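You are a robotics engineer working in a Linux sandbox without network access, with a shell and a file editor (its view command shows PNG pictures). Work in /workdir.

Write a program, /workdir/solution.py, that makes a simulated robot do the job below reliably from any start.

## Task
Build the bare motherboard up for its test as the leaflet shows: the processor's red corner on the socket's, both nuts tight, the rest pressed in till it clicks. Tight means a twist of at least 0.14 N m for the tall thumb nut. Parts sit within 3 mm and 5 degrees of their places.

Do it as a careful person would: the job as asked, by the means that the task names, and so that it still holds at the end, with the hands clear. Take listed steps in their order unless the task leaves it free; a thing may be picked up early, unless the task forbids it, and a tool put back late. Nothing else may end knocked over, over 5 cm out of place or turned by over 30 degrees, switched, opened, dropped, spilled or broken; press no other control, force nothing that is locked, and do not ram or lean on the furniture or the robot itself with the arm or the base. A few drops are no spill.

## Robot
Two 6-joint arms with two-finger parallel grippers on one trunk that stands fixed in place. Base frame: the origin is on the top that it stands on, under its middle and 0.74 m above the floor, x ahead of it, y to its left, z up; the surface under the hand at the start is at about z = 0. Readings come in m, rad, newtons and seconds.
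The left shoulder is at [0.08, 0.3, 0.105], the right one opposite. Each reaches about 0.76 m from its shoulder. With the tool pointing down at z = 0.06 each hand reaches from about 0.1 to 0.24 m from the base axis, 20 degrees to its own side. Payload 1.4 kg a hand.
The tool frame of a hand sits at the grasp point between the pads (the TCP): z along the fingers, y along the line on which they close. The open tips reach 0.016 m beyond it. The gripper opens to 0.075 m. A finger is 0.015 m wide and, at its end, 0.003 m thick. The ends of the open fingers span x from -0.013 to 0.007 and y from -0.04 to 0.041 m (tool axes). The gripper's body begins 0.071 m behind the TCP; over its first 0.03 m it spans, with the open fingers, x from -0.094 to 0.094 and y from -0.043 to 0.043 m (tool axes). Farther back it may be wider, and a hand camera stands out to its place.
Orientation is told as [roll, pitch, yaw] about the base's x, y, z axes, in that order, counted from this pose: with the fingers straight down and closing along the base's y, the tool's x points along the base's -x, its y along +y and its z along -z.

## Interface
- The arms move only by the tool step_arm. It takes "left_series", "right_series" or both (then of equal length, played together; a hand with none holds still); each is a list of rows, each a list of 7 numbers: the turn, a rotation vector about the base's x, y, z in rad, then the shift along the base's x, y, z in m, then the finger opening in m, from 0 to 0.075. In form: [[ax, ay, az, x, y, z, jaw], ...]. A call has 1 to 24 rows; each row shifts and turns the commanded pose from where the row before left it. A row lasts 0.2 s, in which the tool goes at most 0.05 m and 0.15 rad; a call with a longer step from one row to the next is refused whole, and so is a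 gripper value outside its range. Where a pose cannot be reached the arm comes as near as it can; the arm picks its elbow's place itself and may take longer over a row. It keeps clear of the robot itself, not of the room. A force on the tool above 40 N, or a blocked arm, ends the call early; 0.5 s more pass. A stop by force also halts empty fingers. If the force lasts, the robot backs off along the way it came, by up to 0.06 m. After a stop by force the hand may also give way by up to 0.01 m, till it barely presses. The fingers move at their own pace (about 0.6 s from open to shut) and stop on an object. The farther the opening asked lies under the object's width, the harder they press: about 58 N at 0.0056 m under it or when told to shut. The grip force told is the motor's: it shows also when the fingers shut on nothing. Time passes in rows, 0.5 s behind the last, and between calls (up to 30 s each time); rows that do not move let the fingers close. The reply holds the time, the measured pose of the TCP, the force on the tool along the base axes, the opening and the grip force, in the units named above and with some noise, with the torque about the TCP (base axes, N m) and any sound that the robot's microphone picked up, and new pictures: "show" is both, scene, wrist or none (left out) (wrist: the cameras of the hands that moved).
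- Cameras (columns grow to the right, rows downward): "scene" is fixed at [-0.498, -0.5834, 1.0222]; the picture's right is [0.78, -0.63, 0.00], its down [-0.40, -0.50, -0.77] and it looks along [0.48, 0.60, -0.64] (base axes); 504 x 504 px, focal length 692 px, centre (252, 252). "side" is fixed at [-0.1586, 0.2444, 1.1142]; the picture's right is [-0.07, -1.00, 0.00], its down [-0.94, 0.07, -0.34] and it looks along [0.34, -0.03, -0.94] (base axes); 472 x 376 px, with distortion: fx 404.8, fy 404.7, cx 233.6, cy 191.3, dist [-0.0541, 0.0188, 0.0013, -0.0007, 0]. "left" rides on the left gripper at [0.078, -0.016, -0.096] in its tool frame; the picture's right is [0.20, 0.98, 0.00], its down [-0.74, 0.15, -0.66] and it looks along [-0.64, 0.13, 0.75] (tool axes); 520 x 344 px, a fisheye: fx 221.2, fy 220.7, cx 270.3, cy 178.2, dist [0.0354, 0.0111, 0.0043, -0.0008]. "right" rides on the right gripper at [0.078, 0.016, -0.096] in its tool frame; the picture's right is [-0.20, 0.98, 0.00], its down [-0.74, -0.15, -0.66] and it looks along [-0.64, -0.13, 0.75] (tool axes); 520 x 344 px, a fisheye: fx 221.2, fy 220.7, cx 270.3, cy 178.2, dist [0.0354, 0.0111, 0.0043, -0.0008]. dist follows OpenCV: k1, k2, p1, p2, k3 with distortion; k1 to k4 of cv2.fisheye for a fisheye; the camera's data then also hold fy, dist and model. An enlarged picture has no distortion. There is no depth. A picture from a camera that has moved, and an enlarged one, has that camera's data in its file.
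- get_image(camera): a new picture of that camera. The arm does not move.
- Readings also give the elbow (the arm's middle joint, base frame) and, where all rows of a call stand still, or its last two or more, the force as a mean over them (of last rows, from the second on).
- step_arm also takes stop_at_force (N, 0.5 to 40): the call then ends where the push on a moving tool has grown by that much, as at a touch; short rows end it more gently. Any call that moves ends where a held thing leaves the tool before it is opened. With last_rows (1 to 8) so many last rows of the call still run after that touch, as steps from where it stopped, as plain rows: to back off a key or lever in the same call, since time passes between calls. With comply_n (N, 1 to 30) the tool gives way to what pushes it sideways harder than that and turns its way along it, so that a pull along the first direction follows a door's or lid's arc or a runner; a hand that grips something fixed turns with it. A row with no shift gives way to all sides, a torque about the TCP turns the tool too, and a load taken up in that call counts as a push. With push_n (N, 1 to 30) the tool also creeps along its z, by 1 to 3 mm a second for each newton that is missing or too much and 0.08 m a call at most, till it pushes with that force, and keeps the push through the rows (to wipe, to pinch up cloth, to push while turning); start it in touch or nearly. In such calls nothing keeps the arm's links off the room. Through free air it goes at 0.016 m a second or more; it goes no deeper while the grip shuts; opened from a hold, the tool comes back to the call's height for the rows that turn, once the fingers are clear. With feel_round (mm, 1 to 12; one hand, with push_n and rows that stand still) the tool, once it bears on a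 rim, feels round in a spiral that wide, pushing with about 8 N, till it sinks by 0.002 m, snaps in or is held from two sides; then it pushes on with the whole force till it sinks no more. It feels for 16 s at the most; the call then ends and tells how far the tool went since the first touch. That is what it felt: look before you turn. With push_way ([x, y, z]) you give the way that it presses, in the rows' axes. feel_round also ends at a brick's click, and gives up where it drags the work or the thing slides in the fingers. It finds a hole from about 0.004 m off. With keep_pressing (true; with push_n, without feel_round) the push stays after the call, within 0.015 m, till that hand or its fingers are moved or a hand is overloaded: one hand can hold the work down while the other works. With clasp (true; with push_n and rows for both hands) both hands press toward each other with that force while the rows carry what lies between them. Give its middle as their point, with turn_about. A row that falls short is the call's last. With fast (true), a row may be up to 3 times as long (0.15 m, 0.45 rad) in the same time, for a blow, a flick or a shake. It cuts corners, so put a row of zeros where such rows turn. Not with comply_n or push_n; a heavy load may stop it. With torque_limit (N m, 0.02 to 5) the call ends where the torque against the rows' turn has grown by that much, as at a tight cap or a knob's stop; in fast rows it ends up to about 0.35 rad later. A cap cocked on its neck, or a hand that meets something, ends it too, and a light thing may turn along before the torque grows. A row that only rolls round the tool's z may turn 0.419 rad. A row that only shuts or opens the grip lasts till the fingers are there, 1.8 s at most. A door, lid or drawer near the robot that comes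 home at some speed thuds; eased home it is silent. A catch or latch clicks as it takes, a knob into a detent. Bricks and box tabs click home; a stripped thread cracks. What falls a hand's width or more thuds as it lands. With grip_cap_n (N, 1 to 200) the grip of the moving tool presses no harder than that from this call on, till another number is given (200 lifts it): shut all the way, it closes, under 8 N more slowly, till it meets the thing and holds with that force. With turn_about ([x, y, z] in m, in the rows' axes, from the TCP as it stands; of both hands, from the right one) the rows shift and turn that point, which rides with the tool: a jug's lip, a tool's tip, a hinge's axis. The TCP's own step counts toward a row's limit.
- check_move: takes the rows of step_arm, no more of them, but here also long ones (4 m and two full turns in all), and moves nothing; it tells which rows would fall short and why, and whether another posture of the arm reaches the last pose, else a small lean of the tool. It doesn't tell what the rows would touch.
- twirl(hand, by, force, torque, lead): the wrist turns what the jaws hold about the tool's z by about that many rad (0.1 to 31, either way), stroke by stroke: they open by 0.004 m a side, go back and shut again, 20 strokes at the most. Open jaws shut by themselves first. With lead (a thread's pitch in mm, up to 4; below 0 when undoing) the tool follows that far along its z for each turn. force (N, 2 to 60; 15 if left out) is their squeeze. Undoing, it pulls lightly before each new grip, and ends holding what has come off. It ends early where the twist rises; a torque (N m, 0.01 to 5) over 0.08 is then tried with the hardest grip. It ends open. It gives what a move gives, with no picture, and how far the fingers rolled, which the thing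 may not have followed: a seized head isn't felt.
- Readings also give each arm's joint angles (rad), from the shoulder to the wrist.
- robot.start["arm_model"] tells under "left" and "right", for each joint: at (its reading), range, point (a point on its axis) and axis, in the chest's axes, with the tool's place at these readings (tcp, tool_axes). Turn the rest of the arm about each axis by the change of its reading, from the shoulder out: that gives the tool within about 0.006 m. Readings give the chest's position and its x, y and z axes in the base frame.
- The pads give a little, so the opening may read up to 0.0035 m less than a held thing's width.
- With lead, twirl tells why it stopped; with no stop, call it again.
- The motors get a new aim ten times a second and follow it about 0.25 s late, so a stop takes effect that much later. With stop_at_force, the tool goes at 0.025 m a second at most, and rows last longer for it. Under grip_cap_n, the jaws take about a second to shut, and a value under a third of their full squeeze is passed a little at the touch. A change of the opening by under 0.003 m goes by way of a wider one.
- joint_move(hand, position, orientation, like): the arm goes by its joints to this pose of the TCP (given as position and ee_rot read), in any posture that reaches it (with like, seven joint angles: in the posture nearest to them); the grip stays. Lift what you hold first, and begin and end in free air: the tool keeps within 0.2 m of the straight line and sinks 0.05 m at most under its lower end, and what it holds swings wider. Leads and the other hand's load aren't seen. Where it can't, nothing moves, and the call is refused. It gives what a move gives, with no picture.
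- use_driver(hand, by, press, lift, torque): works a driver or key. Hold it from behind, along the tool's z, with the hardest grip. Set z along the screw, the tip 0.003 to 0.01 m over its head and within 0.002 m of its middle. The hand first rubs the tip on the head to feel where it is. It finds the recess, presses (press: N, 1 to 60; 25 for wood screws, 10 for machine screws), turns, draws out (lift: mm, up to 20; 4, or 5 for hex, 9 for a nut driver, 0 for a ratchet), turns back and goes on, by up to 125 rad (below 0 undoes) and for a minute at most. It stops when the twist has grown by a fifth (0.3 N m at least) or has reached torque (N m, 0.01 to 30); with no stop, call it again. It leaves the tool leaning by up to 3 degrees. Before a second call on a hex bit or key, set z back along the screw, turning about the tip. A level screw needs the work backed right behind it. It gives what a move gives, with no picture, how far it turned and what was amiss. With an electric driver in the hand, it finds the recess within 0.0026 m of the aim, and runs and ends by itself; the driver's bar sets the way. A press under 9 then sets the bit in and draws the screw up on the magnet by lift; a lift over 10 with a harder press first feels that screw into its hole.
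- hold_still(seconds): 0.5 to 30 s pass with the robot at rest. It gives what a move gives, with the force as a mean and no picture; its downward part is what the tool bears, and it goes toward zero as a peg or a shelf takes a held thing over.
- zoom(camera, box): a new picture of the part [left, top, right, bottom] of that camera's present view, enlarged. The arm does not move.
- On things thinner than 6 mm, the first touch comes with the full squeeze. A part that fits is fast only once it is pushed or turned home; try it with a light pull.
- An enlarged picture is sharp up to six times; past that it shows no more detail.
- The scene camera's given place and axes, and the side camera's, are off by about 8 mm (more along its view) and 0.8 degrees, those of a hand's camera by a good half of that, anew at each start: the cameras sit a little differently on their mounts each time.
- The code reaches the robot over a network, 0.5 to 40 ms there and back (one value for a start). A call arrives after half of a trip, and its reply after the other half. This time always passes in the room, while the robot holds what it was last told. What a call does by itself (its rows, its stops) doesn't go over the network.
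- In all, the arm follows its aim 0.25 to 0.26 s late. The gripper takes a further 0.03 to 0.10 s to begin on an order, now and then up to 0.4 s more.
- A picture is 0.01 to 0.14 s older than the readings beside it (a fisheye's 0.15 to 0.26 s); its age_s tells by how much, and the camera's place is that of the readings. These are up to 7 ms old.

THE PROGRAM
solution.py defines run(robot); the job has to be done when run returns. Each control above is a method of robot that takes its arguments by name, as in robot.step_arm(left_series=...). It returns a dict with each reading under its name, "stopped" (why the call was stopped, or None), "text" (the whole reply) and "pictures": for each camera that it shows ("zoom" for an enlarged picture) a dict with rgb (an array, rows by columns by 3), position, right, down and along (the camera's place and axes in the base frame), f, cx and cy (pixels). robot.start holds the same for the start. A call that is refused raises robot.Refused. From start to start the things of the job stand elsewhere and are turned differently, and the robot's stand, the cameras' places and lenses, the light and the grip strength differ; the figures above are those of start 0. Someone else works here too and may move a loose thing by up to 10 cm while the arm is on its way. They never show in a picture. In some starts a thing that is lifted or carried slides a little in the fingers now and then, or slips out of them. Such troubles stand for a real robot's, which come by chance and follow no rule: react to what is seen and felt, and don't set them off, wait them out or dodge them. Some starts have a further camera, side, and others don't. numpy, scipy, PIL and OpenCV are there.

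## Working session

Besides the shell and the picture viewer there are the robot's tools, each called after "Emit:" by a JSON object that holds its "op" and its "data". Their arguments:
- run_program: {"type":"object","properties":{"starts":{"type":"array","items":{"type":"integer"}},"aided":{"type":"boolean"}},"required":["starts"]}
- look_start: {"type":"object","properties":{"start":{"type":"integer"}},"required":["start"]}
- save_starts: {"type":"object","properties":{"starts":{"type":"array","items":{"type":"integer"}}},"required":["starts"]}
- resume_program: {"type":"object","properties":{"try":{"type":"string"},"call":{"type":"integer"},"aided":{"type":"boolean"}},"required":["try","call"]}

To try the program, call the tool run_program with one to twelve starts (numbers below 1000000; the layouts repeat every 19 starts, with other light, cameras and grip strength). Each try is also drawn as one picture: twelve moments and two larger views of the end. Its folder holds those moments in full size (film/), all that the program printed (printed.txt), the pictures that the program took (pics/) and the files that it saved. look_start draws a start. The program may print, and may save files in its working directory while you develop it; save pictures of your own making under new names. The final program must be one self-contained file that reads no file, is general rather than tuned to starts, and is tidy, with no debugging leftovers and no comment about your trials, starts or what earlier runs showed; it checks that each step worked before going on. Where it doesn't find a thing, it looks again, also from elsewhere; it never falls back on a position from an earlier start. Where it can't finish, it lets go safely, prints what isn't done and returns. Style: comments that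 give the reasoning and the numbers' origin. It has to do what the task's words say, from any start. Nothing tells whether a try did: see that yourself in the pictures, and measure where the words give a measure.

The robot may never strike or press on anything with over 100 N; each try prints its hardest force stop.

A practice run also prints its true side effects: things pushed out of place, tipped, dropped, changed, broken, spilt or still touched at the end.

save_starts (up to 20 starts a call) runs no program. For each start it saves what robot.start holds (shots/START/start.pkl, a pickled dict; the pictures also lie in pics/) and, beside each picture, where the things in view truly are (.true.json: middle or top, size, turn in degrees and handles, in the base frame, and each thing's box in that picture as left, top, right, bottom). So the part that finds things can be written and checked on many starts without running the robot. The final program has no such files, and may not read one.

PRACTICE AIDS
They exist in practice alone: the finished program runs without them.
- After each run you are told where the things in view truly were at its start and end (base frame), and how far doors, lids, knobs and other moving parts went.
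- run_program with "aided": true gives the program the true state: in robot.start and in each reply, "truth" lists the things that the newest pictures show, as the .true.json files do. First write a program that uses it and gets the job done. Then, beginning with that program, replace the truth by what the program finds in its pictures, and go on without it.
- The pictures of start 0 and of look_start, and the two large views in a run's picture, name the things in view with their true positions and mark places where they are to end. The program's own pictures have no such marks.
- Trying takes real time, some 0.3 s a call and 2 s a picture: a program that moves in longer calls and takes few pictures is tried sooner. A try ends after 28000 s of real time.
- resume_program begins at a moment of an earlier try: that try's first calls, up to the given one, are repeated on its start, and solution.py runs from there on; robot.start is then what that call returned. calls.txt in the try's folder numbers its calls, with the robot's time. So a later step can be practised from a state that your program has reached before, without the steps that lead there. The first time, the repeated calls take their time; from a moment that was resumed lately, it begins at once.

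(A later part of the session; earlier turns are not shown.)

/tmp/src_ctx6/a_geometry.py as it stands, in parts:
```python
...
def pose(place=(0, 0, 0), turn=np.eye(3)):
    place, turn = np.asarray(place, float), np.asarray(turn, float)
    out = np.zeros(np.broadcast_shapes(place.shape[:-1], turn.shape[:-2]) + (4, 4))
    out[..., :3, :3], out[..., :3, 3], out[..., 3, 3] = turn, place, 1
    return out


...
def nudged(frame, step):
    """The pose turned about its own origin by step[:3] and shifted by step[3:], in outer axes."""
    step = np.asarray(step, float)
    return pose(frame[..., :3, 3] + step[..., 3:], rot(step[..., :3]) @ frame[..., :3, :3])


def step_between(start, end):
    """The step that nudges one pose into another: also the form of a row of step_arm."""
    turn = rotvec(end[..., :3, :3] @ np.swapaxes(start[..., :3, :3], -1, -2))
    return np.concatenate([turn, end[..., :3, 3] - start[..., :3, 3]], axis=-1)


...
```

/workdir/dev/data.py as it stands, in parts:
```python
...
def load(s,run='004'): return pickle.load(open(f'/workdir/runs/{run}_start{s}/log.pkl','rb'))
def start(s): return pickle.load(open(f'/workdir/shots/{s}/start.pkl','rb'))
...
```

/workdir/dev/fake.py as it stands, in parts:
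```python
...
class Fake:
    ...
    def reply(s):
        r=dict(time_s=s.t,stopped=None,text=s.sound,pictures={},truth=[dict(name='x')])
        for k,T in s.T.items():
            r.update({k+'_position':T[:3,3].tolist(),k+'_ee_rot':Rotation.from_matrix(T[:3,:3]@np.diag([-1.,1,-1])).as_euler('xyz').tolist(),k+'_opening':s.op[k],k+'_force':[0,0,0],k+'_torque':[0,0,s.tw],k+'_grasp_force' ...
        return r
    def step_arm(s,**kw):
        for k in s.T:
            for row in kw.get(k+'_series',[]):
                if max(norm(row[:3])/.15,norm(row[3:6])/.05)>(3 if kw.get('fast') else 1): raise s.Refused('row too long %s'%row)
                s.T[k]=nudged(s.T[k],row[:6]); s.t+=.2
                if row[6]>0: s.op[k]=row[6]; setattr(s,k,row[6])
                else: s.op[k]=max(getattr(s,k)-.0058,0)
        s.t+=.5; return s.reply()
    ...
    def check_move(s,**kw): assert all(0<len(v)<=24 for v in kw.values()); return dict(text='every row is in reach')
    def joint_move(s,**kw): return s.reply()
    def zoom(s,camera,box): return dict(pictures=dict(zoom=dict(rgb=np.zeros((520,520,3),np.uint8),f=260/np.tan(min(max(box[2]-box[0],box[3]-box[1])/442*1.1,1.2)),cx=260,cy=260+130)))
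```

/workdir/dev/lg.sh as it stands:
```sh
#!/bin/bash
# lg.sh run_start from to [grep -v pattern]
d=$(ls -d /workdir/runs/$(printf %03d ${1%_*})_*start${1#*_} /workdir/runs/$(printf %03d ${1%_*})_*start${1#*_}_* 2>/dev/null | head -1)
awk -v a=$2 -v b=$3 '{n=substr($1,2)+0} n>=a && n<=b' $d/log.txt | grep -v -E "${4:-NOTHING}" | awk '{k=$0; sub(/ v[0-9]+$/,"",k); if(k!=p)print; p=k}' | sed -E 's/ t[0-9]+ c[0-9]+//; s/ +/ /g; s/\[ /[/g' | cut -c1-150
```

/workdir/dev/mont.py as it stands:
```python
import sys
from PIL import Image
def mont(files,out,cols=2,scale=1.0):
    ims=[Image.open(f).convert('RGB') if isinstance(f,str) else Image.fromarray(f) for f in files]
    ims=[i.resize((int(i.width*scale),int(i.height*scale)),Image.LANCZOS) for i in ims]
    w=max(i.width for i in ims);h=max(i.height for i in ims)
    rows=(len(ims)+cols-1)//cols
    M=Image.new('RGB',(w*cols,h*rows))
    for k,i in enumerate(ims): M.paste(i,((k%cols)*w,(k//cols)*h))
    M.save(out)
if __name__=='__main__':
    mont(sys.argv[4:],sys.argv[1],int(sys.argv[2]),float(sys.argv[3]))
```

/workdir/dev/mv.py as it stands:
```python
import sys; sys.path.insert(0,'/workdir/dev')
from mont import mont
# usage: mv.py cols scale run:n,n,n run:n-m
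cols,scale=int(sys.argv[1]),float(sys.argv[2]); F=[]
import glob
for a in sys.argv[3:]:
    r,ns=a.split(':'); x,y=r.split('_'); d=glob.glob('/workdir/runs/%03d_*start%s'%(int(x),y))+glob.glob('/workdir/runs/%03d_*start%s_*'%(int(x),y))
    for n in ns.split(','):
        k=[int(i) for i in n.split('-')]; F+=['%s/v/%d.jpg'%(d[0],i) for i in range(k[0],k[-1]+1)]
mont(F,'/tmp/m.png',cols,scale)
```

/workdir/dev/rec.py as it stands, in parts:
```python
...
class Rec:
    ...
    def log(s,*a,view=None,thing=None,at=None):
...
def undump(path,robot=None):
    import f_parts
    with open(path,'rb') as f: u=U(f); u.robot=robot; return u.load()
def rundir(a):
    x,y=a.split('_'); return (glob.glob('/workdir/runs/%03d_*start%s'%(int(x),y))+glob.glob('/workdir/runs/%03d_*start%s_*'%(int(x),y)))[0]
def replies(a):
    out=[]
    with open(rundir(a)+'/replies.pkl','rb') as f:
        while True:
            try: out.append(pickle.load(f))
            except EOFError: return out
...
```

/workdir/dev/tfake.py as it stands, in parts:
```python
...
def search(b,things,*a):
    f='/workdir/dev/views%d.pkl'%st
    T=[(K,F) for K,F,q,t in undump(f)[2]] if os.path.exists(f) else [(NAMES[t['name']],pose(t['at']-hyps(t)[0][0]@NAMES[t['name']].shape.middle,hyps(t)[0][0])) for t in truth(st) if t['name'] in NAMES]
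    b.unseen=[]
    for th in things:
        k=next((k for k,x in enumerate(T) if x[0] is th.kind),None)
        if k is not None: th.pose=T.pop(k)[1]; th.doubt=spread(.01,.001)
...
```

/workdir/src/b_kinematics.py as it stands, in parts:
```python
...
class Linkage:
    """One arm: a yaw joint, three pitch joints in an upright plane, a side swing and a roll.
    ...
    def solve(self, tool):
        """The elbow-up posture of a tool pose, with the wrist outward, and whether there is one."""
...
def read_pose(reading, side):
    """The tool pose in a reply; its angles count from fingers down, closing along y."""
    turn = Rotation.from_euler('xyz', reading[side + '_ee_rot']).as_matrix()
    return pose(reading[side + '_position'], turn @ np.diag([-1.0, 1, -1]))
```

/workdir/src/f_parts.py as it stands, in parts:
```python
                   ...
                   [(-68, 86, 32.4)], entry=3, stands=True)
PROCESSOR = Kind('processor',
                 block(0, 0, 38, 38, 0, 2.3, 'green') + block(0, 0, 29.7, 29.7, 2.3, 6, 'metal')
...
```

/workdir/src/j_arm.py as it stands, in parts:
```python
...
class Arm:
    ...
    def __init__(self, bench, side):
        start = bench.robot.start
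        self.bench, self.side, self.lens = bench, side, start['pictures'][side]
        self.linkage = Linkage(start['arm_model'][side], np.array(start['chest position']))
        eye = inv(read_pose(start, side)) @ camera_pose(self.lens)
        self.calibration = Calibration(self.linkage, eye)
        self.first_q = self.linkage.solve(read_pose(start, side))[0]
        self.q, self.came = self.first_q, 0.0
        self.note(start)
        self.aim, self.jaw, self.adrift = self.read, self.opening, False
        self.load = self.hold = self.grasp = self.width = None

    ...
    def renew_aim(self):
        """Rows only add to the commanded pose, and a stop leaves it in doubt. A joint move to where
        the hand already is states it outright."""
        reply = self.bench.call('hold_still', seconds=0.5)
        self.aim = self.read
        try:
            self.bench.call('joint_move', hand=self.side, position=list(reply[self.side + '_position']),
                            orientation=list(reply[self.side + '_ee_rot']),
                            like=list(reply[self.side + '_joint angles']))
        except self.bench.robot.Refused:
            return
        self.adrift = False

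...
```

```bash
cd /workdir; cat > dev/drift.py <<'E'
import sys; from rec import *
from o_job import *
R=replies(sys.argv[1]); side=sys.argv[2]
st=pickle.load(open('/workdir/shots/0/start.pkl','rb'))
L=Linkage(st['arm_model'][side],np.array(st['chest position']))
aim=None; out=[]
b=undump(rundir(sys.argv[1])+'/ck_0_0.pkl'); arm=[a for a in b.arms if a.side==side][0]; aim=arm.aim; L=arm.linkage
for n,(name,kw,r) in enumerate(R,1):
    if name=='step_arm' and side+'_series' in kw:
        for row in kw[side+'_series']: aim=nudged(aim,row[:6])
        read=read_pose(r,side)
        if r['stopped']: aim=read
        out.append((n,step_between(aim,read)/MM,(L.solve(read)[0]-L.solve(aim)[0])/MM,len(kw[side+'_series']),r[side+'_opening']/MM))
    if name=='joint_move' and kw['hand']==side: aim=pose(kw['position'],Rotation.from_euler('xyz',kw['orientation']).as_matrix()@np.diag([-1.,1,-1])); print('joint_move',n)
if len(sys.argv)>3:
    for o in out:
        if int(sys.argv[3])<=o[0]<=int(sys.argv[4]): print(*o)
else:
  for k in range(0,len(out),25):
    s=out[k:k+25]; print(s[0][0],np.median([o[1] for o in s],0),np.median([o[2] for o in s],0))
E
cd dev; python3 drift.py 16_12 left; echo; python3 drift.py 16_7 right
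```

```text
joint_move 1768
2 [ 0.   2.4  0.9 -0.1 -0.5 -0.3] [-1.5  1.5  0.3 -1.5 -0.4 -3. ]
110 [-0.9 -0.2 -0.4 -0.2 -1.1  0.7] [-3.5 -1.9 -2.2  2.7  1.2 -2.9]
179 [ 1.3  1.3  1.2  0.1 -0.4 -0.2] [-1.9  0.3  0.2 -0.7 -2.  -2.7]
231 [-2.5 -0.4  0.5  1.4  0.   1.4] [ 2.6  1.1 -5.4  3.3  0.4  1.3]
447 [-0.3  3.   0.7  1.4  0.  -0. ] [ 2.3  4.5 -6.6  1.9  0.5  0.8]
474 [-0.7  7.9  2.3  1.4  0.1 -0.7] [ 3.4  8.3 -9.6  5.6  1.9  1.3]
503 [ 1.2  5.8  1.9  1.1 -0.  -0.2] [ 2.9  8.4 -9.2  6.2  0.8  1.4]
532 [-1.3  5.6  0.4  1.2  0.5 -0.1] [ 3.5  6.3 -9.5  5.8  2.3  2.8]
561 [-0.5  2.9  1.1  1.3  0.1 -0.1] [ 3.8  5.8 -9.9  5.4  2.4  1.8]
636 [-0.1  3.9  0.1  1.5  0.4 -0.2] [ 4.   6.3 -7.1  3.8  1.7  3.4]
665 [-0.   4.1  1.5  0.9  0.8 -0.3] [ 5.2  4.9 -3.9  2.3  2.7  3.5]
694 [-0.7  3.4  2.   1.2  0.4 -0.3] [ 4.5  3.9 -7.   4.9  1.9  3.4]
725 [-1.6  4.   3.2  1.4  0.6 -0. ] [ 4.9  4.1 -6.8  4.7  3.2  1.7]
754 [-0.8  2.   2.9  1.4  0.5  0.2] [ 4.2  2.9 -5.3  4.2  2.1  1.5]
783 [-0.7  3.2  3.1  1.6  0.6 -0.3] [ 5.4  3.  -6.9  0.4  1.9  3.1]
812 [ 1.   4.6  2.   1.3  0.6 -0. ] [ 3.6  4.8 -7.8  4.6  0.9  2.3]
841 [ 0.7  5.5  2.1  1.2  0.4 -0. ] [ 4.2  5.5 -6.3  5.   2.2  1.3]
870 [-0.8  3.6  2.9  1.1  0.3 -0. ] [ 4.   5.5 -8.3  5.3  2.2  1.3]
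901 [-0.8  4.   5.1  1.1  0.5  1.3] [ 4.1  1.4 -8.6  7.2  1.7 -1.3]
930 [0.4 6.4 5.8 0.7 0.6 1.4] [  4.6   5.7 -13.8   9.8   3.4  -0.6]
957 [-1.7  4.7 39.  -0.3 -0.2  1.4] [  4.8   5.3 -14.6   9.5   4.8 -34.2]
995 [ 4.2  7.7 29.2  0.6  0.2 -0. ] [  3.9   7.1 -10.5  10.2  -0.1 -26.4]
1033 [ 1.8  3.9  5.4  2.2 -0.2  0.1] [  3.8   7.9 -15.1  10.5   1.3  -2.8]
1072 [1.1 0.2 2.9 4.  0.4 1.8] [  7.6   4.7 -10.9   7.3   0.7   4.9]
1106 [-2.1  0.2  1.2  3.8 -0.5  2. ] [  5.5  10.3 -25.    9.    2.8   4.5]
1137 [-0.   2.3  4.7  4.  -0.   0.4] [  5.5   9.8 -21.7   7.8  -0.1   1.1]
1168 [-1.   2.8  6.4  4.3 -1.1  1.8] [  4.6  13.4 -26.7   7.2   1.2  -1.6]
1199 [ 2.2  3.3  8.5  4.2 -1.   1.7] [  3.4  14.2 -24.8   8.9  -0.8  -4.3]
1230 [ 2.   3.3  8.9  2.5 -0.7  0.4] [  2.7  12.4 -17.2   7.3  -0.1  -6.2]
1366 [-1.8 -1.6  9.4  3.4 -1.9  1. ] [ -4.8   8.9 -20.7   6.5   0.3 -14.6]
1408 [-0.7 -2.6  7.4  3.6 -1.5  0.2] [ -4.   10.2 -13.6   1.1  -2.6 -12.5]
1451 [-0.  -4.1  7.7  2.7 -1.8 -0.7] [ -3.5   6.1 -15.9   4.2  -0.8 -11.8]
1492 [-9.3 -2.2  7.6  1.4 -2.  -6.4] [ -1.4   6.5  14.5 -24.7   7.4 -11.2]
1529 [-7.8 -6.5  2.8  1.6 -1.5 -3. ] [  1.1  -1.9   8.3 -19.7   4.2  -3.7]
1567 [-7.4 -3.6  6.3  1.4 -1.3 -5.9] [  0.1   4.1  22.8 -29.2   6.   -6.4]
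1615 [-7.  -5.3  3.7  0.8 -1.7 -5.8] [ -2.6   1.3  21.1 -28.9   7.2  -8.5]
1662 [-7.5  1.6  0.2  0.7 -2.  -5.6] [ -3.1   6.   18.5 -28.2   4.9  -6.4]
1709 [-10.5   1.6   1.5  -0.1  -1.7  -5.3] [ -1.4  -2.2  18.5 -20.8   9.5  -5.8]
1763 [ 0.2 -0.1  0.  -0.4 -0.5 -0. ] [-0.2 -2.   5.7 -2.1 -0.7 -0. ]
1818 [-1.   4.5 -1.1 -2.  -0.7 -1.7] [-0.9 -6.1  7.9  0.6  0.2 -0.6]
1894 [ 0.7  4.8 -1.7 -3.  -0.2 -0.8] [-2.8 -7.6  7.8  1.2 -1.6 -1. ]

1 [-0.9  1.4  0.4  0.2  0.1 -0.3] [-0.4 -0.9 -1.1 -1.9 -2.7 -0.9]
134 [-1.3 -1.1 -1.5 -0.8  0.4  0.9] [ 2.2 -2.2 -3.   5.3  1.4  2.8]
173 [-4.2 -3.2 -1.3  0.4  0.2  1.5] [ 3.3 -0.  -6.6  5.8  4.4  4.5]
257 [-1.   0.6  0.4 -0.4 -0.   0.8] [ 1.1 -1.3 -3.8  5.7  1.2  2.2]
299 [-3.5  0.5  0.2 -0.5  0.1  0.2] [ 1.5 -0.9 -0.9  4.4  2.5  0.3]
339 [ 1.9  0.7 -0.4 -0.2  0.5  0.3] [ 0.4 -0.4  0.2 -1.1 -2.   0.6]
383 [-1.9  0.9 -1.  -0.3 -0.1  0.6] [-0.8 -1.1 -2.6  4.9 -0.5  0.7]
419 [-2.2 -0.9 -0.7 -0.   0.   0. ] [ 0.8  2.5 -1.3  2.1  2.9 -0.5]
448 [-3.1 -1.1 -0.7 -0.2  0.1  0.1] [ 2.   2.1 -3.2  2.5  1.9  2.7]
479 [-3.9 -1.5 -3.  -0.5  0.2  0. ] [ 3.   1.1 -3.2  3.4  3.4  6.1]
515 [-1.6 -0.5  0.8 -1.4  0.3  0.4] [ 5.  -2.6  2.2  3.1  0.9  4.9]
553 [-2.2 -2.1 -0.1 -1.4 -0.7 -0.5] [ 4.4 -5.3  8.3 -3.3  2.8  4.5]
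580 [-2.1 -0.8  0.2 -1.  -0.4 -0.5] [ 2.3 -3.6  5.1 -1.3  1.8  1.5]
609 [-2.2 -0.8  1.1 -1.1 -0.3 -0.1] [ 2.9 -2.8  2.9 -1.   1.9  2.5]
638 [-1.6 -1.3  1.7 -1.  -0.3 -0.2] [ 3.6 -2.9  4.2 -1.2  0.9  2.6]
669 [-2.5 -7.9 12.1 -0.1  0.4  0.6] [ 6.6 -4.   3.8 -2.4  5.9 -5.8]
697 [-2.9 -9.8 10.1 -0.6  0.3  1. ] [ 6.5 -7.1  4.4 -2.2  6.  -3.1]
724 [-1.1 -5.5  8.1 -0.8  0.2 -0.1] [ 6.8 -4.9  6.3 -4.2  2.6 -3.7]
751 [-1.9 -4.2  4.1 -0.7  0.1 -0. ] [ 5.2 -6.   5.3 -0.9  2.2 -0.7]
784 [-2.7 -8.1 33.5 -0.4 -0.3  0.1] [  6.2  -6.1   7.4  -3.    7.5 -27.2]
823 [-3.9 -4.3  5.1 -0.6  0.1  0.2] [ 7.8 -1.   1.2  0.1  5.2 -1. ]
858 [-6.8 -4.7 -3.  -0.4  0.2 -0.7] [ 4.2 -8.8  7.3 -4.3  5.5  7.2]
900 [14.9 -7.7  1.1 -1.   2.4  4.3] [  5.8 -12.1  -2.2  -6.8 -16.9   6.2]
928 [-0.1  0.3 -0.3 -1.2 -0.3 -0.6] [-0.8 -5.7  8.  -0.3 -0.  -1.3]
970 [ 0.1  0.4 -0.9 -1.4 -0.3  0.2] [-0.3 -7.3  7.1 -3.4 -1.2  1.7]
1010 [ 0.5  1.1  0.9 -2.8 -0.7 -1.4] [ 5.9 -6.9 11.7 -4.9 -1.6  4.5]
1198 [-1.1  2.9 -1.  -2.5 -1.1 -1. ] [ 4.8 -5.7  9.3 -0.7  0.8  5.6]
1237 [-0.  -4.4 -3.4 -2.1 -2.2 -1.1] [ -4.  -13.7  21.  -13.1   0.8  -0.6]
1283 [ 1.1 -6.8 -3.9 -1.4 -3.9 -0.4] [ -8.6 -17.   20.5 -11.6  -2.2  -5.8]
1340 [ 1.8  0.1 -2.5 -1.8 -2.7 -2.8] [-13.6 -11.9  24.  -13.5 -11.1  -3.2]
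```

```bash
cd /workdir/dev; python3 drift.py 16_12 left 1475 1510 | cut -c1-120; sed 's/aim=nudged(aim,row\[:6\])/aim=nudged(aim,np.round(row[:6],4))/' drift.py > /tmp/d2.py; PYTHONPATH=. python3 /tmp/d2.py 16_12 left | tail -8
```

```text
joint_move 1768
1475 [ 7.6 -0.1  7.7  3.2 -2.7  1.1] [ -9.6  11.5 -24.4  12.2  -4.9 -18.2] 1 13.2
1476 [ 4.2 11.6  9.5  1.9 -2.3 -1.4] [ -7.4  17.8 -22.3  15.5  -2.7 -17.5] 1 13.2
1477 [ 3.5  4.9 10.6  1.1 -1.5 -0.7] [ -4.6   7.4  -9.1   6.2  -1.5 -15.7] 1 13.2
1479 [ 3.7 -4.1 11.7  1.4 -1.1 -7.3] [ -3.5  -4.   34.2 -34.7  -0.9 -15.5] 4 13.2
1480 [-12.7   8.5   4.6   0.6  -1.7  -6.9] [ -0.7  -3.1  28.  -16.5   5.8 -12.4] 15 13.2
1481 [-19.1  -8.2   0.9   0.8  -3.4  -2.7] [ -0.9  -1.9  14.3 -19.4  15.7 -11.4] 7 13.2
1484 [ -6.7 -10.9  -4.3   1.7  -1.5  -5.9] [ -0.7  -0.2  25.3 -37.8   6.6   2.2] 13 13.2
1487 [ -7.2 -10.5   8.    0.2  -3.1  -3. ] [ -5.9  -6.1  21.9 -26.6   1.8 -15.5] 14 22.2
1490 [-7.9 -4.4  7.1 -0.2 -2.3 -5.4] [ -3.1  -0.3  23.1 -27.4   4.  -12.3] 1 22.2
1491 [-10.   -6.    5.4   0.3  -3.2  -6.1] [ -4.5   0.2  25.3 -31.7   6.1 -12.7] 1 22.2
1492 [-7.  -2.2  3.4  1.4 -2.5 -3.6] [ -3.8   7.3   5.7 -15.4   4.2  -9.1] 5 22.2
1493 [-10.1   0.4   1.8   1.4  -3.3  -6.7] [ -4.4  12.4  11.1 -23.3   7.5  -9.2] 1 22.2
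1494 [-11.5   3.    6.3   1.2  -3.7  -8.5] [ -5.   15.8  14.  -26.9   7.  -14.5] 1 22.2
1495 [-12.7   3.7   7.9   0.5  -4.1  -9.5] [ -5.6  14.8  19.3 -30.6   7.4 -17. ] 1 22.2
1496 [-5.9 -9.2 -0.3  1.8 -1.5 -2.8] [ -1.4   2.1  10.4 -21.8   5.1  -3.1] 1 22.2
1498 [ -5.2   1.7   0.1   0.9  -1.6 -10.4] [ -1.9  14.5  23.6 -36.5   4.2  -3.6] 4 22.2
1499 [-15.5  -0.5   3.8   2.   -1.8  -7.4] [  1.4  -7.7  37.8 -30.7   9.8 -12.2] 7 22.2
1500 [-8.3  8.  13.4  1.6 -0.3 -4. ] [  1.2  13.5  -1.5  -8.1   1.  -15.4] 7 22.2
1503 [-10.6  -8.3  -2.2   1.2  -1.8  -5.5] [ -0.1   0.2  22.1 -30.6   9.3  -2.7] 11 22.2
1506 [-2.5 -9.6  5.6  1.5 -2.8 -5.4] [ -5.4  -3.8  26.6 -32.7   1.4 -11.2] 7 22.2
1509 [-6.1 -7.8  7.6  0.6 -2.  -3.1] [ -1.9  -5.4  20.1 -22.7   5.3 -10. ] 3 22.2
1510 [-8.2 -5.  13.8  0.7 -3.3 -5.4] [ -3.5  -1.8  24.1 -27.5   6.8 -17.9] 1 22.2Traceback (most recent call last):
  File "/tmp/d2.py", line 1, in <module>
    import sys; from rec import *
                ^^^^^^^^^^^^^^^^^
  File "/workdir/dev/rec.py", line 3, in <module>
    import numpy as np, cv2
ModuleNotFoundError: No module named 'cv2'
```

```bash
cd /workdir; bash dev/lg.sh 16_0 470 780 "inspect" | cut -c1-110 | awk '/stroke/{s=$0; next} /nut 0/{print s, $3,$4,$5,$9,$10; next} {print}'
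```

```text
 0.96 49.65 49.67 0.2] v79
#479 stroke False 61 [8] 16.1 0.94 49.24 49.24 -0.3] v80
#495 stroke False 61 [8] 16.4 0.96 48.81 48.71 0.2] v81
#511 stroke False 61 [5] 16.4 0.96 48.34 48.38 -0.1] v82
#527 stroke False 61 [7] 16.4 0.96 47.94 47.74 -0.8] v83
#542 stroke False 61 [5] 16.4 0.94 47.41 47.35 -0.2] v84
#557 stroke False 61 [8] 16.1 0.95 46.95 46.92 -0.6] v85
#564 STEP 11 fitting the thumb nut
#571 plan thumb nut 1.65 [('pick', 'left', 149)]
#557 stroke False 61 [8] 16.1 thumb nut 0.87 0.5 -0.6
#579 shut 16.7 18.0 [-0.2 -1.6 0. 0.3 -0. -0. ]
#582 hold thumb nut [0.91, 0.91, 0.91] [-0.1 2.2 1.7 0.5 -0.1 -0.7] err [-1.3 0.1 -0.3] v89
#585 board [-3.1 0.1 -0.7 -0. -0.1 0.1]
#586 hold thumb nut [0.92, 0.92, 0.92] [0.2 2.6 2.1 0.5 -0.1 -0.8] err [-0.5 0.1 -0.1] v90
#591 hover [0. 0.] [0.8 4. 0.5 -0.1 -0.4 7. ]
#592 down [0.2 -2.8 1.3 2.6 -0.5 5.2]
#593 push 2 [4.6 6.1 -1.3 -1.9 0.7 5.7] [0.9 0.1 -1.6]
#594 push 5 [5.7 4.3 0.4 -1.1 0.9 4.6] [0.9 -0.8 2.7]
#598 board [-3.6 -1.8 0.3 -0.2 0. 0.5]
#599 hold thumb nut [0.91, 0.91, 0.91] [0.2 3. 1.6 0.5 -0.1 -0.7] err [-0.7 -0.4 0.6] v91
#606 hover [0.4 0. ] [-1.1 -2.9 0.6 0.3 -0. 7.5]
#607 down [-3.2 -1.1 0.8 -0.1 -0.6 -0.2]
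#608 push 2 [-0.4 1. -0.4 -0.6 0.1 -0.5] [-1.5 0.4 0.5]
#557 stroke False 61 [8] 16.1 thumb nut 0.93 0.1 -0.3
#619 STEP 12 running the nut down
#627 stroke False 61 [3] 16.4 0.94 49.86 51.04 0.5] v93
#642 stroke False 61 [6] 16.4 0.95 50.03 50.83 1.3] v94
#660 stroke False 61 [1] 16.4 0.95 50.01 50.11 0.6] v95
#675 stroke False 61 [3] 16.1 0.95 49.63 49.8 1.3] v96
#690 stroke False 61 [2] 16.4 0.95 49.29 48.64 0.1] v97
#706 stroke False 61 [3] 16.4 0.95 48.54 48.87 0.4] v98
#722 stroke False 61 [5] 17.4 0.94 48.28 48.88 1.4] v99
#737 stroke False 61 [5] 17.0 0.94 48.16 48.8 1.3] v100
#753 stroke False 61 [13] 16.7 0.94 48.05 48.8 1.3] v101
#768 stroke False 61 [6] 17.0 0.94 48.0 47.92 0.4] v102
```

```bash
cd /workdir; bash dev/lg.sh 16_0 780 2380 "inspect|AGAIN" | awk '/stroke False/{s=$5; next} / nut 0/{printf "%s%s/%s ", s,$5,$(NF-1); next} {print ""; print}' | cut -c1-600 | grep -v '^$' | head -40; cd dev; python3 - <<'E'
from rec import *
R=replies('16_12')
print(R[1478][2]['text'][:1500])
E
```

```text
[7]48.48/] [1]48.6/1.1] [9]48.8/1.3] [8]48.79/1.3] [6]47.98/0.5] [4]47.77/0.3] [7]48.52/] [5]47.82/0.3] [0]48.63/1.1] 
#916 TROUBLE running the nut down it does not run down its stud
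[1]47.93/0.4] [3]47.7/0.2] [5]47.83/0.3] [3]48.31/0.8] [4]48.45/0.9] [1]48.07/0.6] [3]47.75/0.3] [-4]47.85/0.3] [5]47.95/0.4] [-2]47.82/0.3] [-8]47.91/0.4] [7]47.91/0.4] [1]47.77/0.3] [2]47.96/0.5] [6]47.72/0.2] [0]47.87/0.4] [-3]47.74/0.2] [2]47.8/0.3] [-6]47.85/0.3] 
#1239 TROUBLE running the nut down it does not run down its stud
[1]47.69/0.2] [-6]47.82/0.3] [2]47.85/0.4] [0]47.92/0.4] [6]47.99/0.5] [7]48.58/1.1] [1]47.88/0.4] [3]48.08/0.6] [1]47.8/0.3] [2]47.8/0.3] [5]47.68/0.2] 
#1434 UNSETTLED 2 [-0.2 3.5 -0.1 -1.5 -0.3 0.4]
#1435 TROUBLE running the nut down something keeps the fingers from it
#1441 UNSETTLED 1 [-4.1 3.7 -2.2 -2.5 -2.1 -0.7]
#1442 TROUBLE running the nut down something keeps the fingers from it
[8]47.88/0.4] [1]47.7/0.2] 
#1490 > step_arm {} stopped in row 1 (left hand): the held thing left the tool; the commanded pose is now the measured one
#1490 TROUBLE running the nut down stopped in row 1 (left hand): the held thing left the tool; the commanded pose is now the measured one
[5]47.77/0.3] [2]47.81/0.3] 
#1531 > step_arm {} stopped in row 19 (left hand): the held thing left the tool; the commanded pose is now the measured one
#1531 TROUBLE running the nut down stopped in row 19 (left hand): the held thing left the tool; the commanded pose is now the measured one
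[-2]47.77/0.3] [2]47.79/0.3] [3]48.49/] [7]47.79/0.3] 
#1603 > step_arm {} stopped in row 3 (left hand): the held thing left the tool; the commanded pose is now the measured one
#1603 TROUBLE running the nut down stopped in row 3 (left hand): the held thing left the tool; the commanded pose is now the measured one
[3]47.93/0.4] [2]47.85/0.3] [4]47.74/0.2] [3]47.75/0.2] [6]47.88/0.4] [3]48.36/0.9] [7]48.45/] [2]47.82/0.3] [3]47.9/0.4] [4]48.7/1.2] [5]47.88/0.4] [4]48.02/0.5] [1]47.94/0.4] [0]47.95/0.4] [6]47.9/0.4] [3]47.83/0.3] [11]47.78/0.3] [5]47.73/0.2] [7]47.68/0.2] 
#1898 TROUBLE running the nut down it does not run down its stud
[8]47.75/0.2] [6]47.89/0.4] [6]47.76/0.3] [9]47.7/0.2] [8]48.33/0.8] [5]47.79/0.3] [6]47.76/0.3] [5]47.72/0.2] [8]47.77/0.3] [9]47.89/0.4] [5]47.77/0.3] [3]47.91/0.4] [6]47.77/0.3] [7]48.46/] [7]47.89/0.4] [5]47.77/0.3] [9]47.9/0.4] [12]47.85/0.3] [1]47.88/0.4] 
#2211 TROUBLE running the nut down it does not run down its stud
[8]47.75/0.2] 
#2234 UNSETTLED 1 [-2.1 5.6 -0.1 1. -1.2 -1.3]
#2235 TROUBLE running the nut down something keeps the fingers from it
#2235 FAILED running the nut down
#2238 STEP 13 tightening the nuts
#2254 stroke True 7 [10 11 35 25] 15.5
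#2285 stroke True 61 [7 8 8 8 9 5 9 10 9 2 7 2 8 4 5 5 10] 15.8
#2317 stroke True 61 [4 8 10 3 11 7 4 6 8 6 11 6 6 9 8 5 6] 16.1
#2350 stroke True 61 [7 3 7 11 12 6 9 12 8 6 11 5 7 7 7 8 56] 16.7
#2368 stroke True 2 [32 30] 16.7
#2372 STEP 14 checking the cooler
#2380 seated? cooler 0.81 [4.8 -10.6 0.9 0.1 0.3 0.1] err [0. 0.7 0.3] v189
#2380 STEP 15 fitting the fan
time_s: 1810.1
left_position: [0.4572, 0.2949, 0.0894]
left_ee_rot: [0.148, 0.009, 1.601]
left_force: [-0.6, 0.1, -0.2]
left_torque: [-0.02, 0.0, 0.02]
left_opening: 0.0132
left_grasp_force: 0.1
left_joint angles: [-0.098, 0.658, 0.0, 1.103, 1.529, 1.573, 1.501]
left_elbow: [0.2398, 0.3181, 0.314]
left hand out of reach, approached as far as the arm can: row 4 (row 4: joint 4 at its end (1 is at the shoulder); short by 0.007 m and 0.0 rad)
right_position: [0.3131, -0.2994, 0.2605]
right_ee_rot: [-0.009, -0.742, 0.005]
right_force: [0.8, -0.6, -0.9]
right_torque: [-0.02, -0.03, 0.03]
right_opening: 0.0106
right_grasp_force: 0.1
right_joint angles: [0.009, -0.454, 0.0, 1.747, 1.107, 1.581, 0.002]
right_elbow: [-0.0361, -0.3009, 0.3422]
left joints allow a turn about the tool's z of: [0.0, -0.524]
chest position: [0.0002, -0.0, 0.1049]
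chest axes: [[1.0, 0.0, 0.0], [0.0, 1.0, 0.0], [0.0, 0.0, 1.0]]
```

```bash
cd /workdir; python3 dev/mv.py 4 0.7 16_0:85,93,101,110
```

```text
(no output)
```

View /tmp/m.png

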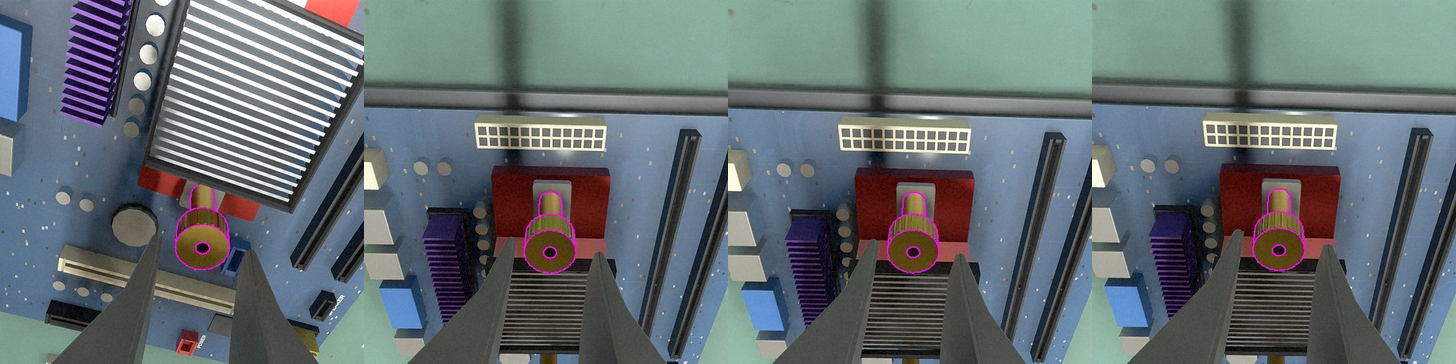

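```bash
cd /workdir/dev; cat > tr.py <<'E'
import sys; from rec import *
R=replies(sys.argv[1]); a,b=int(sys.argv[3]),int(sys.argv[4]); last={}
for n,(name,kw,r) in enumerate(R,1):
    if a<=n<=b:
        for t in r.get('truth') or []:
            if any(k in t['name'] for k in sys.argv[2].split(',')):
                key=(t['name'][-6:],round(t['centre'][1]*30)); v=(t['centre'],t.get('tilt'))+((t.get('yaw'),) if len(sys.argv)>5 else ())
                if last.get(key)!=v: print(n,key[0],*v,end=' | ')
                last[key]=v
print()
E
python3 - <<'E'
from rec import *
R=replies('16_0')
for n in range(2373,2381):
    for t in R[n-1][2].get('truth') or []:
        if 'nut' in t['name'] or 'cooler' in t['name']: print(n,t)
    if R[n-1][2].get('truth'): break
E
python3 tr.py 16_0 nut,cooler 380 800 | cut -c1-2500; python3 tr.py 16_0 nut,cooler 2230 2400; for s in 12 16; do grep -E "stroke True|seated. cooler" ../runs/016_start$s/log.txt | cut -c1-150; done
```

```text
2373 {'name': 'heat sink cooler', 'centre': [0.335, 0.235, 0.057], 'size': [0.104, 0.054, 0.032], 'yaw': -90.0, 'tilt': 2, 'foot_top_z': [0.039, 0.074]}
2373 {'name': 'tall thumb nut', 'centre': [0.336, 0.278, 0.064], 'size': [0.018, 0.018, 0.037], 'yaw': -118.0, 'tilt': 0, 'foot_top_z': [0.046, 0.083]}
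2373 {'name': 'tall thumb nut', 'centre': [0.336, 0.191, 0.067], 'size': [0.018, 0.018, 0.037], 'yaw': 41.0, 'tilt': 0, 'foot_top_z': [0.048, 0.085]}
380 cooler [0.335, 0.236, 0.057] 2 | 380 mb nut [0.139, 0.142, 0.019] 0 | 380 mb nut [0.126, 0.092, 0.019] 0 | 403 mb nut [0.14, 0.141, 0.044] 0 | 404 mb nut [0.14, 0.141, 0.045] 0 | 406 mb nut [0.333, 0.281, 0.092] 1 | 410 mb nut [0.334, 0.281, 0.087] 1 | 411 mb nut [0.337, 0.281, 0.08] 1 | 412 mb nut [0.337, 0.279, 0.08] 1 | 413 mb nut [0.336, 0.279, 0.079] 1 | 414 mb nut [0.336, 0.28, 0.077] 0 | 415 mb nut [0.336, 0.28, 0.075] 1 | 417 mb nut [0.336, 0.278, 0.075] 1 | 418 mb nut [0.336, 0.278, 0.076] 0 | 420 mb nut [0.337, 0.278, 0.078] 1 | 422 mb nut [0.335, 0.28, 0.075] 1 | 423 mb nut [0.338, 0.281, 0.077] 0 | 425 mb nut [0.337, 0.28, 0.076] 1 | 426 mb nut [0.336, 0.279, 0.069] 0 | 462 mb nut [0.336, 0.279, 0.068] 0 | 494 mb nut [0.336, 0.279, 0.067] 0 | 541 mb nut [0.336, 0.279, 0.066] 0 | 580 mb nut [0.126, 0.092, 0.044] 0 | 583 mb nut [0.334, 0.191, 0.09] 1 | 584 mb nut [0.335, 0.191, 0.09] 1 | 587 mb nut [0.333, 0.192, 0.083] 1 | 588 mb nut [0.336, 0.191, 0.081] 1 | 589 mb nut [0.333, 0.191, 0.078] 1 | 590 mb nut [0.335, 0.191, 0.077] 1 | 591 mb nut [0.336, 0.191, 0.076] 1 | 592 mb nut [0.339, 0.191, 0.074] 0 | 593 mb nut [0.335, 0.192, 0.074] 1 | 595 mb nut [0.334, 0.192, 0.075] 1 | 596 mb nut [0.335, 0.192, 0.087] 1 | 600 mb nut [0.335, 0.192, 0.085] 1 | 601 mb nut [0.335, 0.192, 0.079] 1 | 602 mb nut [0.337, 0.192, 0.081] 0 | 603 mb nut [0.336, 0.191, 0.081] 0 | 604 mb nut [0.336, 0.192, 0.081] 0 | 605 mb nut [0.334, 0.192, 0.077] 1 | 606 mb nut [0.336, 0.191, 0.077] 0 | 607 mb nut [0.336, 0.191, 0.069] 0 | 641 mb nut [0.336, 0.191, 0.068] 0 | 674 mb nut [0.336, 0.191, 0.067] 0 | 706 cooler [0.335, 0.236, 0.057]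 1 | 721 cooler [0.335, 0.236, 0.058] 1 | 721 mb nut [0.336, 0.191, 0.066] 0 | 
2230 cooler [0.335, 0.235, 0.058] 1 | 2230 mb nut [0.336, 0.279, 0.066] 0 | 2230 mb nut [0.336, 0.191, 0.066] 0 | 2247 cooler [0.336, 0.235, 0.058] 1 | 2273 cooler [0.335, 0.235, 0.057] 1 | 2275 mb nut [0.336, 0.279, 0.065] 0 | 2309 mb nut [0.336, 0.278, 0.065] 0 | 2340 mb nut [0.336, 0.191, 0.067] 0 | 2345 mb nut [0.336, 0.278, 0.064] 0 | 2349 cooler [0.335, 0.235, 0.057] 2 | 
#386 t507 c71 seated? cooler 0.79 [ 5.1  3.1 -1.5  0.  -0.4  0.5] err [ 0.1 -0.5  1.1] v71
#937 t1218 c92 stroke True 61 [ 7  3  8 -1  9  6  7 10  5  8  5  6  9  9  9  5  6] 15.6
#990 t1270 c92 stroke True 51 [ 6  4  7  5  4  9  8  9 12 17 13 17 19 21 18 22 24 23 27 28 27 27 28 33] 15.9
#1040 t1320 c92 stroke True 29 [14 12 18 15 15 15 13 22 15 13 28 16 18 16 18 18 18 18 37 24] 16.3
#1056 t1338 c92 stroke True 2 [31 41] 16.2
#1068 t1350 c94 seated? cooler 0.83 [ 2.2 -5.8  9.4  0.1 -0.   0.2] err [ 0.  -0.5  0.2] v115
#359 t482 c74 seated? cooler 0.82 [-7.8 -7.  -3.6 -0.6  0.1 -0.3] err [-0.7  0.2  0.3] v69
#777 t1053 c90 stroke True 61 [ 9  4  7  5 10  3  8  6  3  2  7  6 11  8  7  3  6] 15.8
#807 t1086 c90 stroke True 61 [ 5  2  5  4 10  5  9  1 -1  9  9  4  6  5  5  2 10] 16.2
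#838 t1119 c90 stroke True 61 [ 7  4  7  6  8  5 -5  6  6  3  5  4  0 10  5  7  9] 16.5
#882 t1163 c90 stroke True 31 [ 2  6 15  8 14 21 18 17 21 20 20 24 21 24 18 18  7 39 28] 15.8
#956 t1231 c90 stroke True 60 [10  6 14 25 14 23 16 13 16 17 15 13 20 16 16 19 21 16 15 10 24 18 19 19 21  9 27 18 14 28 22 22 22 19 19 20] 15.8
#981 t1259 c90 stroke True 7 [24 24 25 25 24 28 28] 16.8
#1000 t1277 c90 stroke True 7 [19 18  7 70] 15.8
#1012 t1290 c92 seated? cooler 0.81 [26.2  2.2 12.6  1.3 -0.2  0.1] err [ 0.6 -0.5 -0.6] v102
```

```bash
cd /workdir/dev; python3 - <<'E'
from rec import *
for run in ('15_5','15_6','16_0','16_7','16_12','16_16'):
    R=replies(run); last={}
    import re
    n9=int(re.search(r'#(\d+) .*STEP (9|8) ',[l for l in open(rundir(run)+'/log.txt') if 'STEP 9' in l or 'STEP 8' in l][-1])[1]) if run[1]=='6' else len(R)
    for n,(name,kw,r) in enumerate(R,1):
        for t in r.get('truth') or []:
            if any(k in t['name'] for k in ('processor','frame','cooler','test stand')): last[t['name'][-5:]]=(t['centre'][:2],t['tilt'],t['foot_top_z'])
        if n==n9 or n==len(R): print(run,n,*[f'{k} {v}' for k,v in sorted(last.items())])
E
bash lg.sh 16_0 215 380 "inspect|hold|plan|board"
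```

```text
15_5 372 board ([0.33, 0.075], 0, [0.012, 0.056]) essor ([0.336, 0.035], 0, [0.035, 0.041]) frame ([0.336, 0.035], 0, [0.031, 0.04]) ooler ([0.335, 0.035], 0, [0.04, 0.072])
15_6 385 board ([0.33, 0.075], 0, [0.012, 0.056]) essor ([0.336, 0.035], 0, [0.035, 0.041]) frame ([0.336, 0.035], 0, [0.031, 0.04]) ooler ([0.336, 0.036], 0, [0.04, 0.072])
16_0 386 board ([0.33, 0.275], 0, [0.012, 0.056]) essor ([0.336, 0.235], 0, [0.035, 0.041]) frame ([0.336, 0.235], 0, [0.031, 0.04]) ooler ([0.335, 0.236], 2, [0.039, 0.074])
16_0 3747 board ([0.33, 0.274], 0, [0.012, 0.056]) essor ([0.336, 0.233], 0, [0.035, 0.041]) frame ([0.336, 0.234], 0, [0.031, 0.04]) ooler ([0.335, 0.235], 2, [0.039, 0.074])
16_7 368 board ([0.28, -0.075], 0, [0.012, 0.056]) essor ([0.286, -0.115], 0, [0.035, 0.041]) frame ([0.286, -0.115], 0, [0.031, 0.04]) ooler ([0.286, -0.114], 0, [0.04, 0.072])
16_7 1375 board ([0.28, -0.075], 0, [0.012, 0.056]) essor ([0.286, -0.115], 0, [0.035, 0.04]) frame ([0.286, -0.115], 0, [0.031, 0.04]) ooler ([0.286, -0.115], 1, [0.04, 0.074])
16_12 386 board ([0.33, 0.125], 0, [0.012, 0.056]) essor ([0.336, 0.085], 0, [0.035, 0.041]) frame ([0.335, 0.085], 0, [0.031, 0.04]) ooler ([0.336, 0.085], 0, [0.04, 0.072])
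16_12 1919 board ([0.33, 0.125], 0, [0.012, 0.056]) essor ([0.337, 0.085], 0, [0.035, 0.04]) frame ([0.336, 0.085], 0, [0.031, 0.04]) ooler ([0.336, 0.084], 1, [0.04, 0.073])
16_16 359 board ([0.33, -0.025], 0, [0.012, 0.056]) essor ([0.336, -0.065], 0, [0.035, 0.041]) frame ([0.335, -0.065], 0, [0.031, 0.04]) ooler ([0.336, -0.065], 0, [0.04, 0.072])
16_16 1434 board ([0.33, -0.025], 0, [0.012, 0.056]) essor ([0.336, -0.065], 0, [0.035, 0.04]) frame ([0.335, -0.065], 0, [0.031, 0.04]) ooler ([0.336, -0.065], 1, [0.04, 0.073])
#231 hover [0. 0.] [-2.6 3. 3.7 -0.4 0.3 4.9]
#232 down [-0.4 0.1 3.2 -0.9 0.3 1.5]
#233 push 3 [-2.3 2.8 -2.2 -1.7 -0. 1.8] [0.1 0.1 1.1]
#234 > step_arm {} heard: snap
#234 push 6 [-4.2 2.7 -2.7 -1.4 -0.3 0.7] [-0.4 -1.4 2.3]
#245 seated? square heat sink 0.92 [1. -3.6 -2. -0.3 -0.1 0.2] err [-0.3 -0.1 0.1] v53
#245 STEP 6 fitting the processor
#256 take processor 0.91 [-9.5 6.1 1. 0.1 -1.5 1. ] err [-0.2 -0.9 0.1] v56
#263 shut 28.8 29.7 [-2.2 -0.9 0. -0.6 -0. 0.1]
#281 hover [0. 0.] [-0.4 -0.5 -0.5 0.7 0. 4.5]
#282 down [-0.2 -3.5 -0.2 0.7 0.1 1.2]
#283 push 2 [1.4 1.6 2.1 -0.6 0.3 -0.3] [-0.9 0.4 -0.2]
#294 seated? processor 0.87 [-9.1 6.3 -4. 0. 0.2 -0.3] err [0. 0.3 -0.3] v59
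#294 STEP 7 fitting the socket frame
#303 take socket frame 0.95 [-1.7 -1.7 -0.2 -0.5 -0.7 0.5] err [-0.9 -0.6 0.4] v62
#309 shut 51.2 52.0 [-2.2 -3.9 -0. -0.1 0. 0.3]
#325 hover [0. 0.] [-3.7 4.2 -0. -0.4 0. 25. ]
#326 down [-3.6 1.3 1.2 -0.8 -0.4 17.2]
#338 seated? socket frame 0.91 [-1.2 -2. -3.3 -0.4 0.4 0.1] err [-0.4 0.4 -0.2] v65
#338 STEP 8 fitting the cooler
#349 take cooler 0.77 [-1. 7.7 -1. -0.4 -0.1 1.2] err [-0.9 -0.2 1.1] v68
#356 shut 53.3 53.4 [-1.1 -0.1 -0. -0.4 0. 0.4]
#372 hover [0. 0.] [-1.9 -2.6 0.6 0.6 -0.3 14.2]
#373 down [-0.9 -5.4 3.7 -0.2 0.1 8.9]
#375 push 2 [2.8 -2.3 1.5 -0.3 0.7 1.2] [-0.5 -0.4 -0.9]
```

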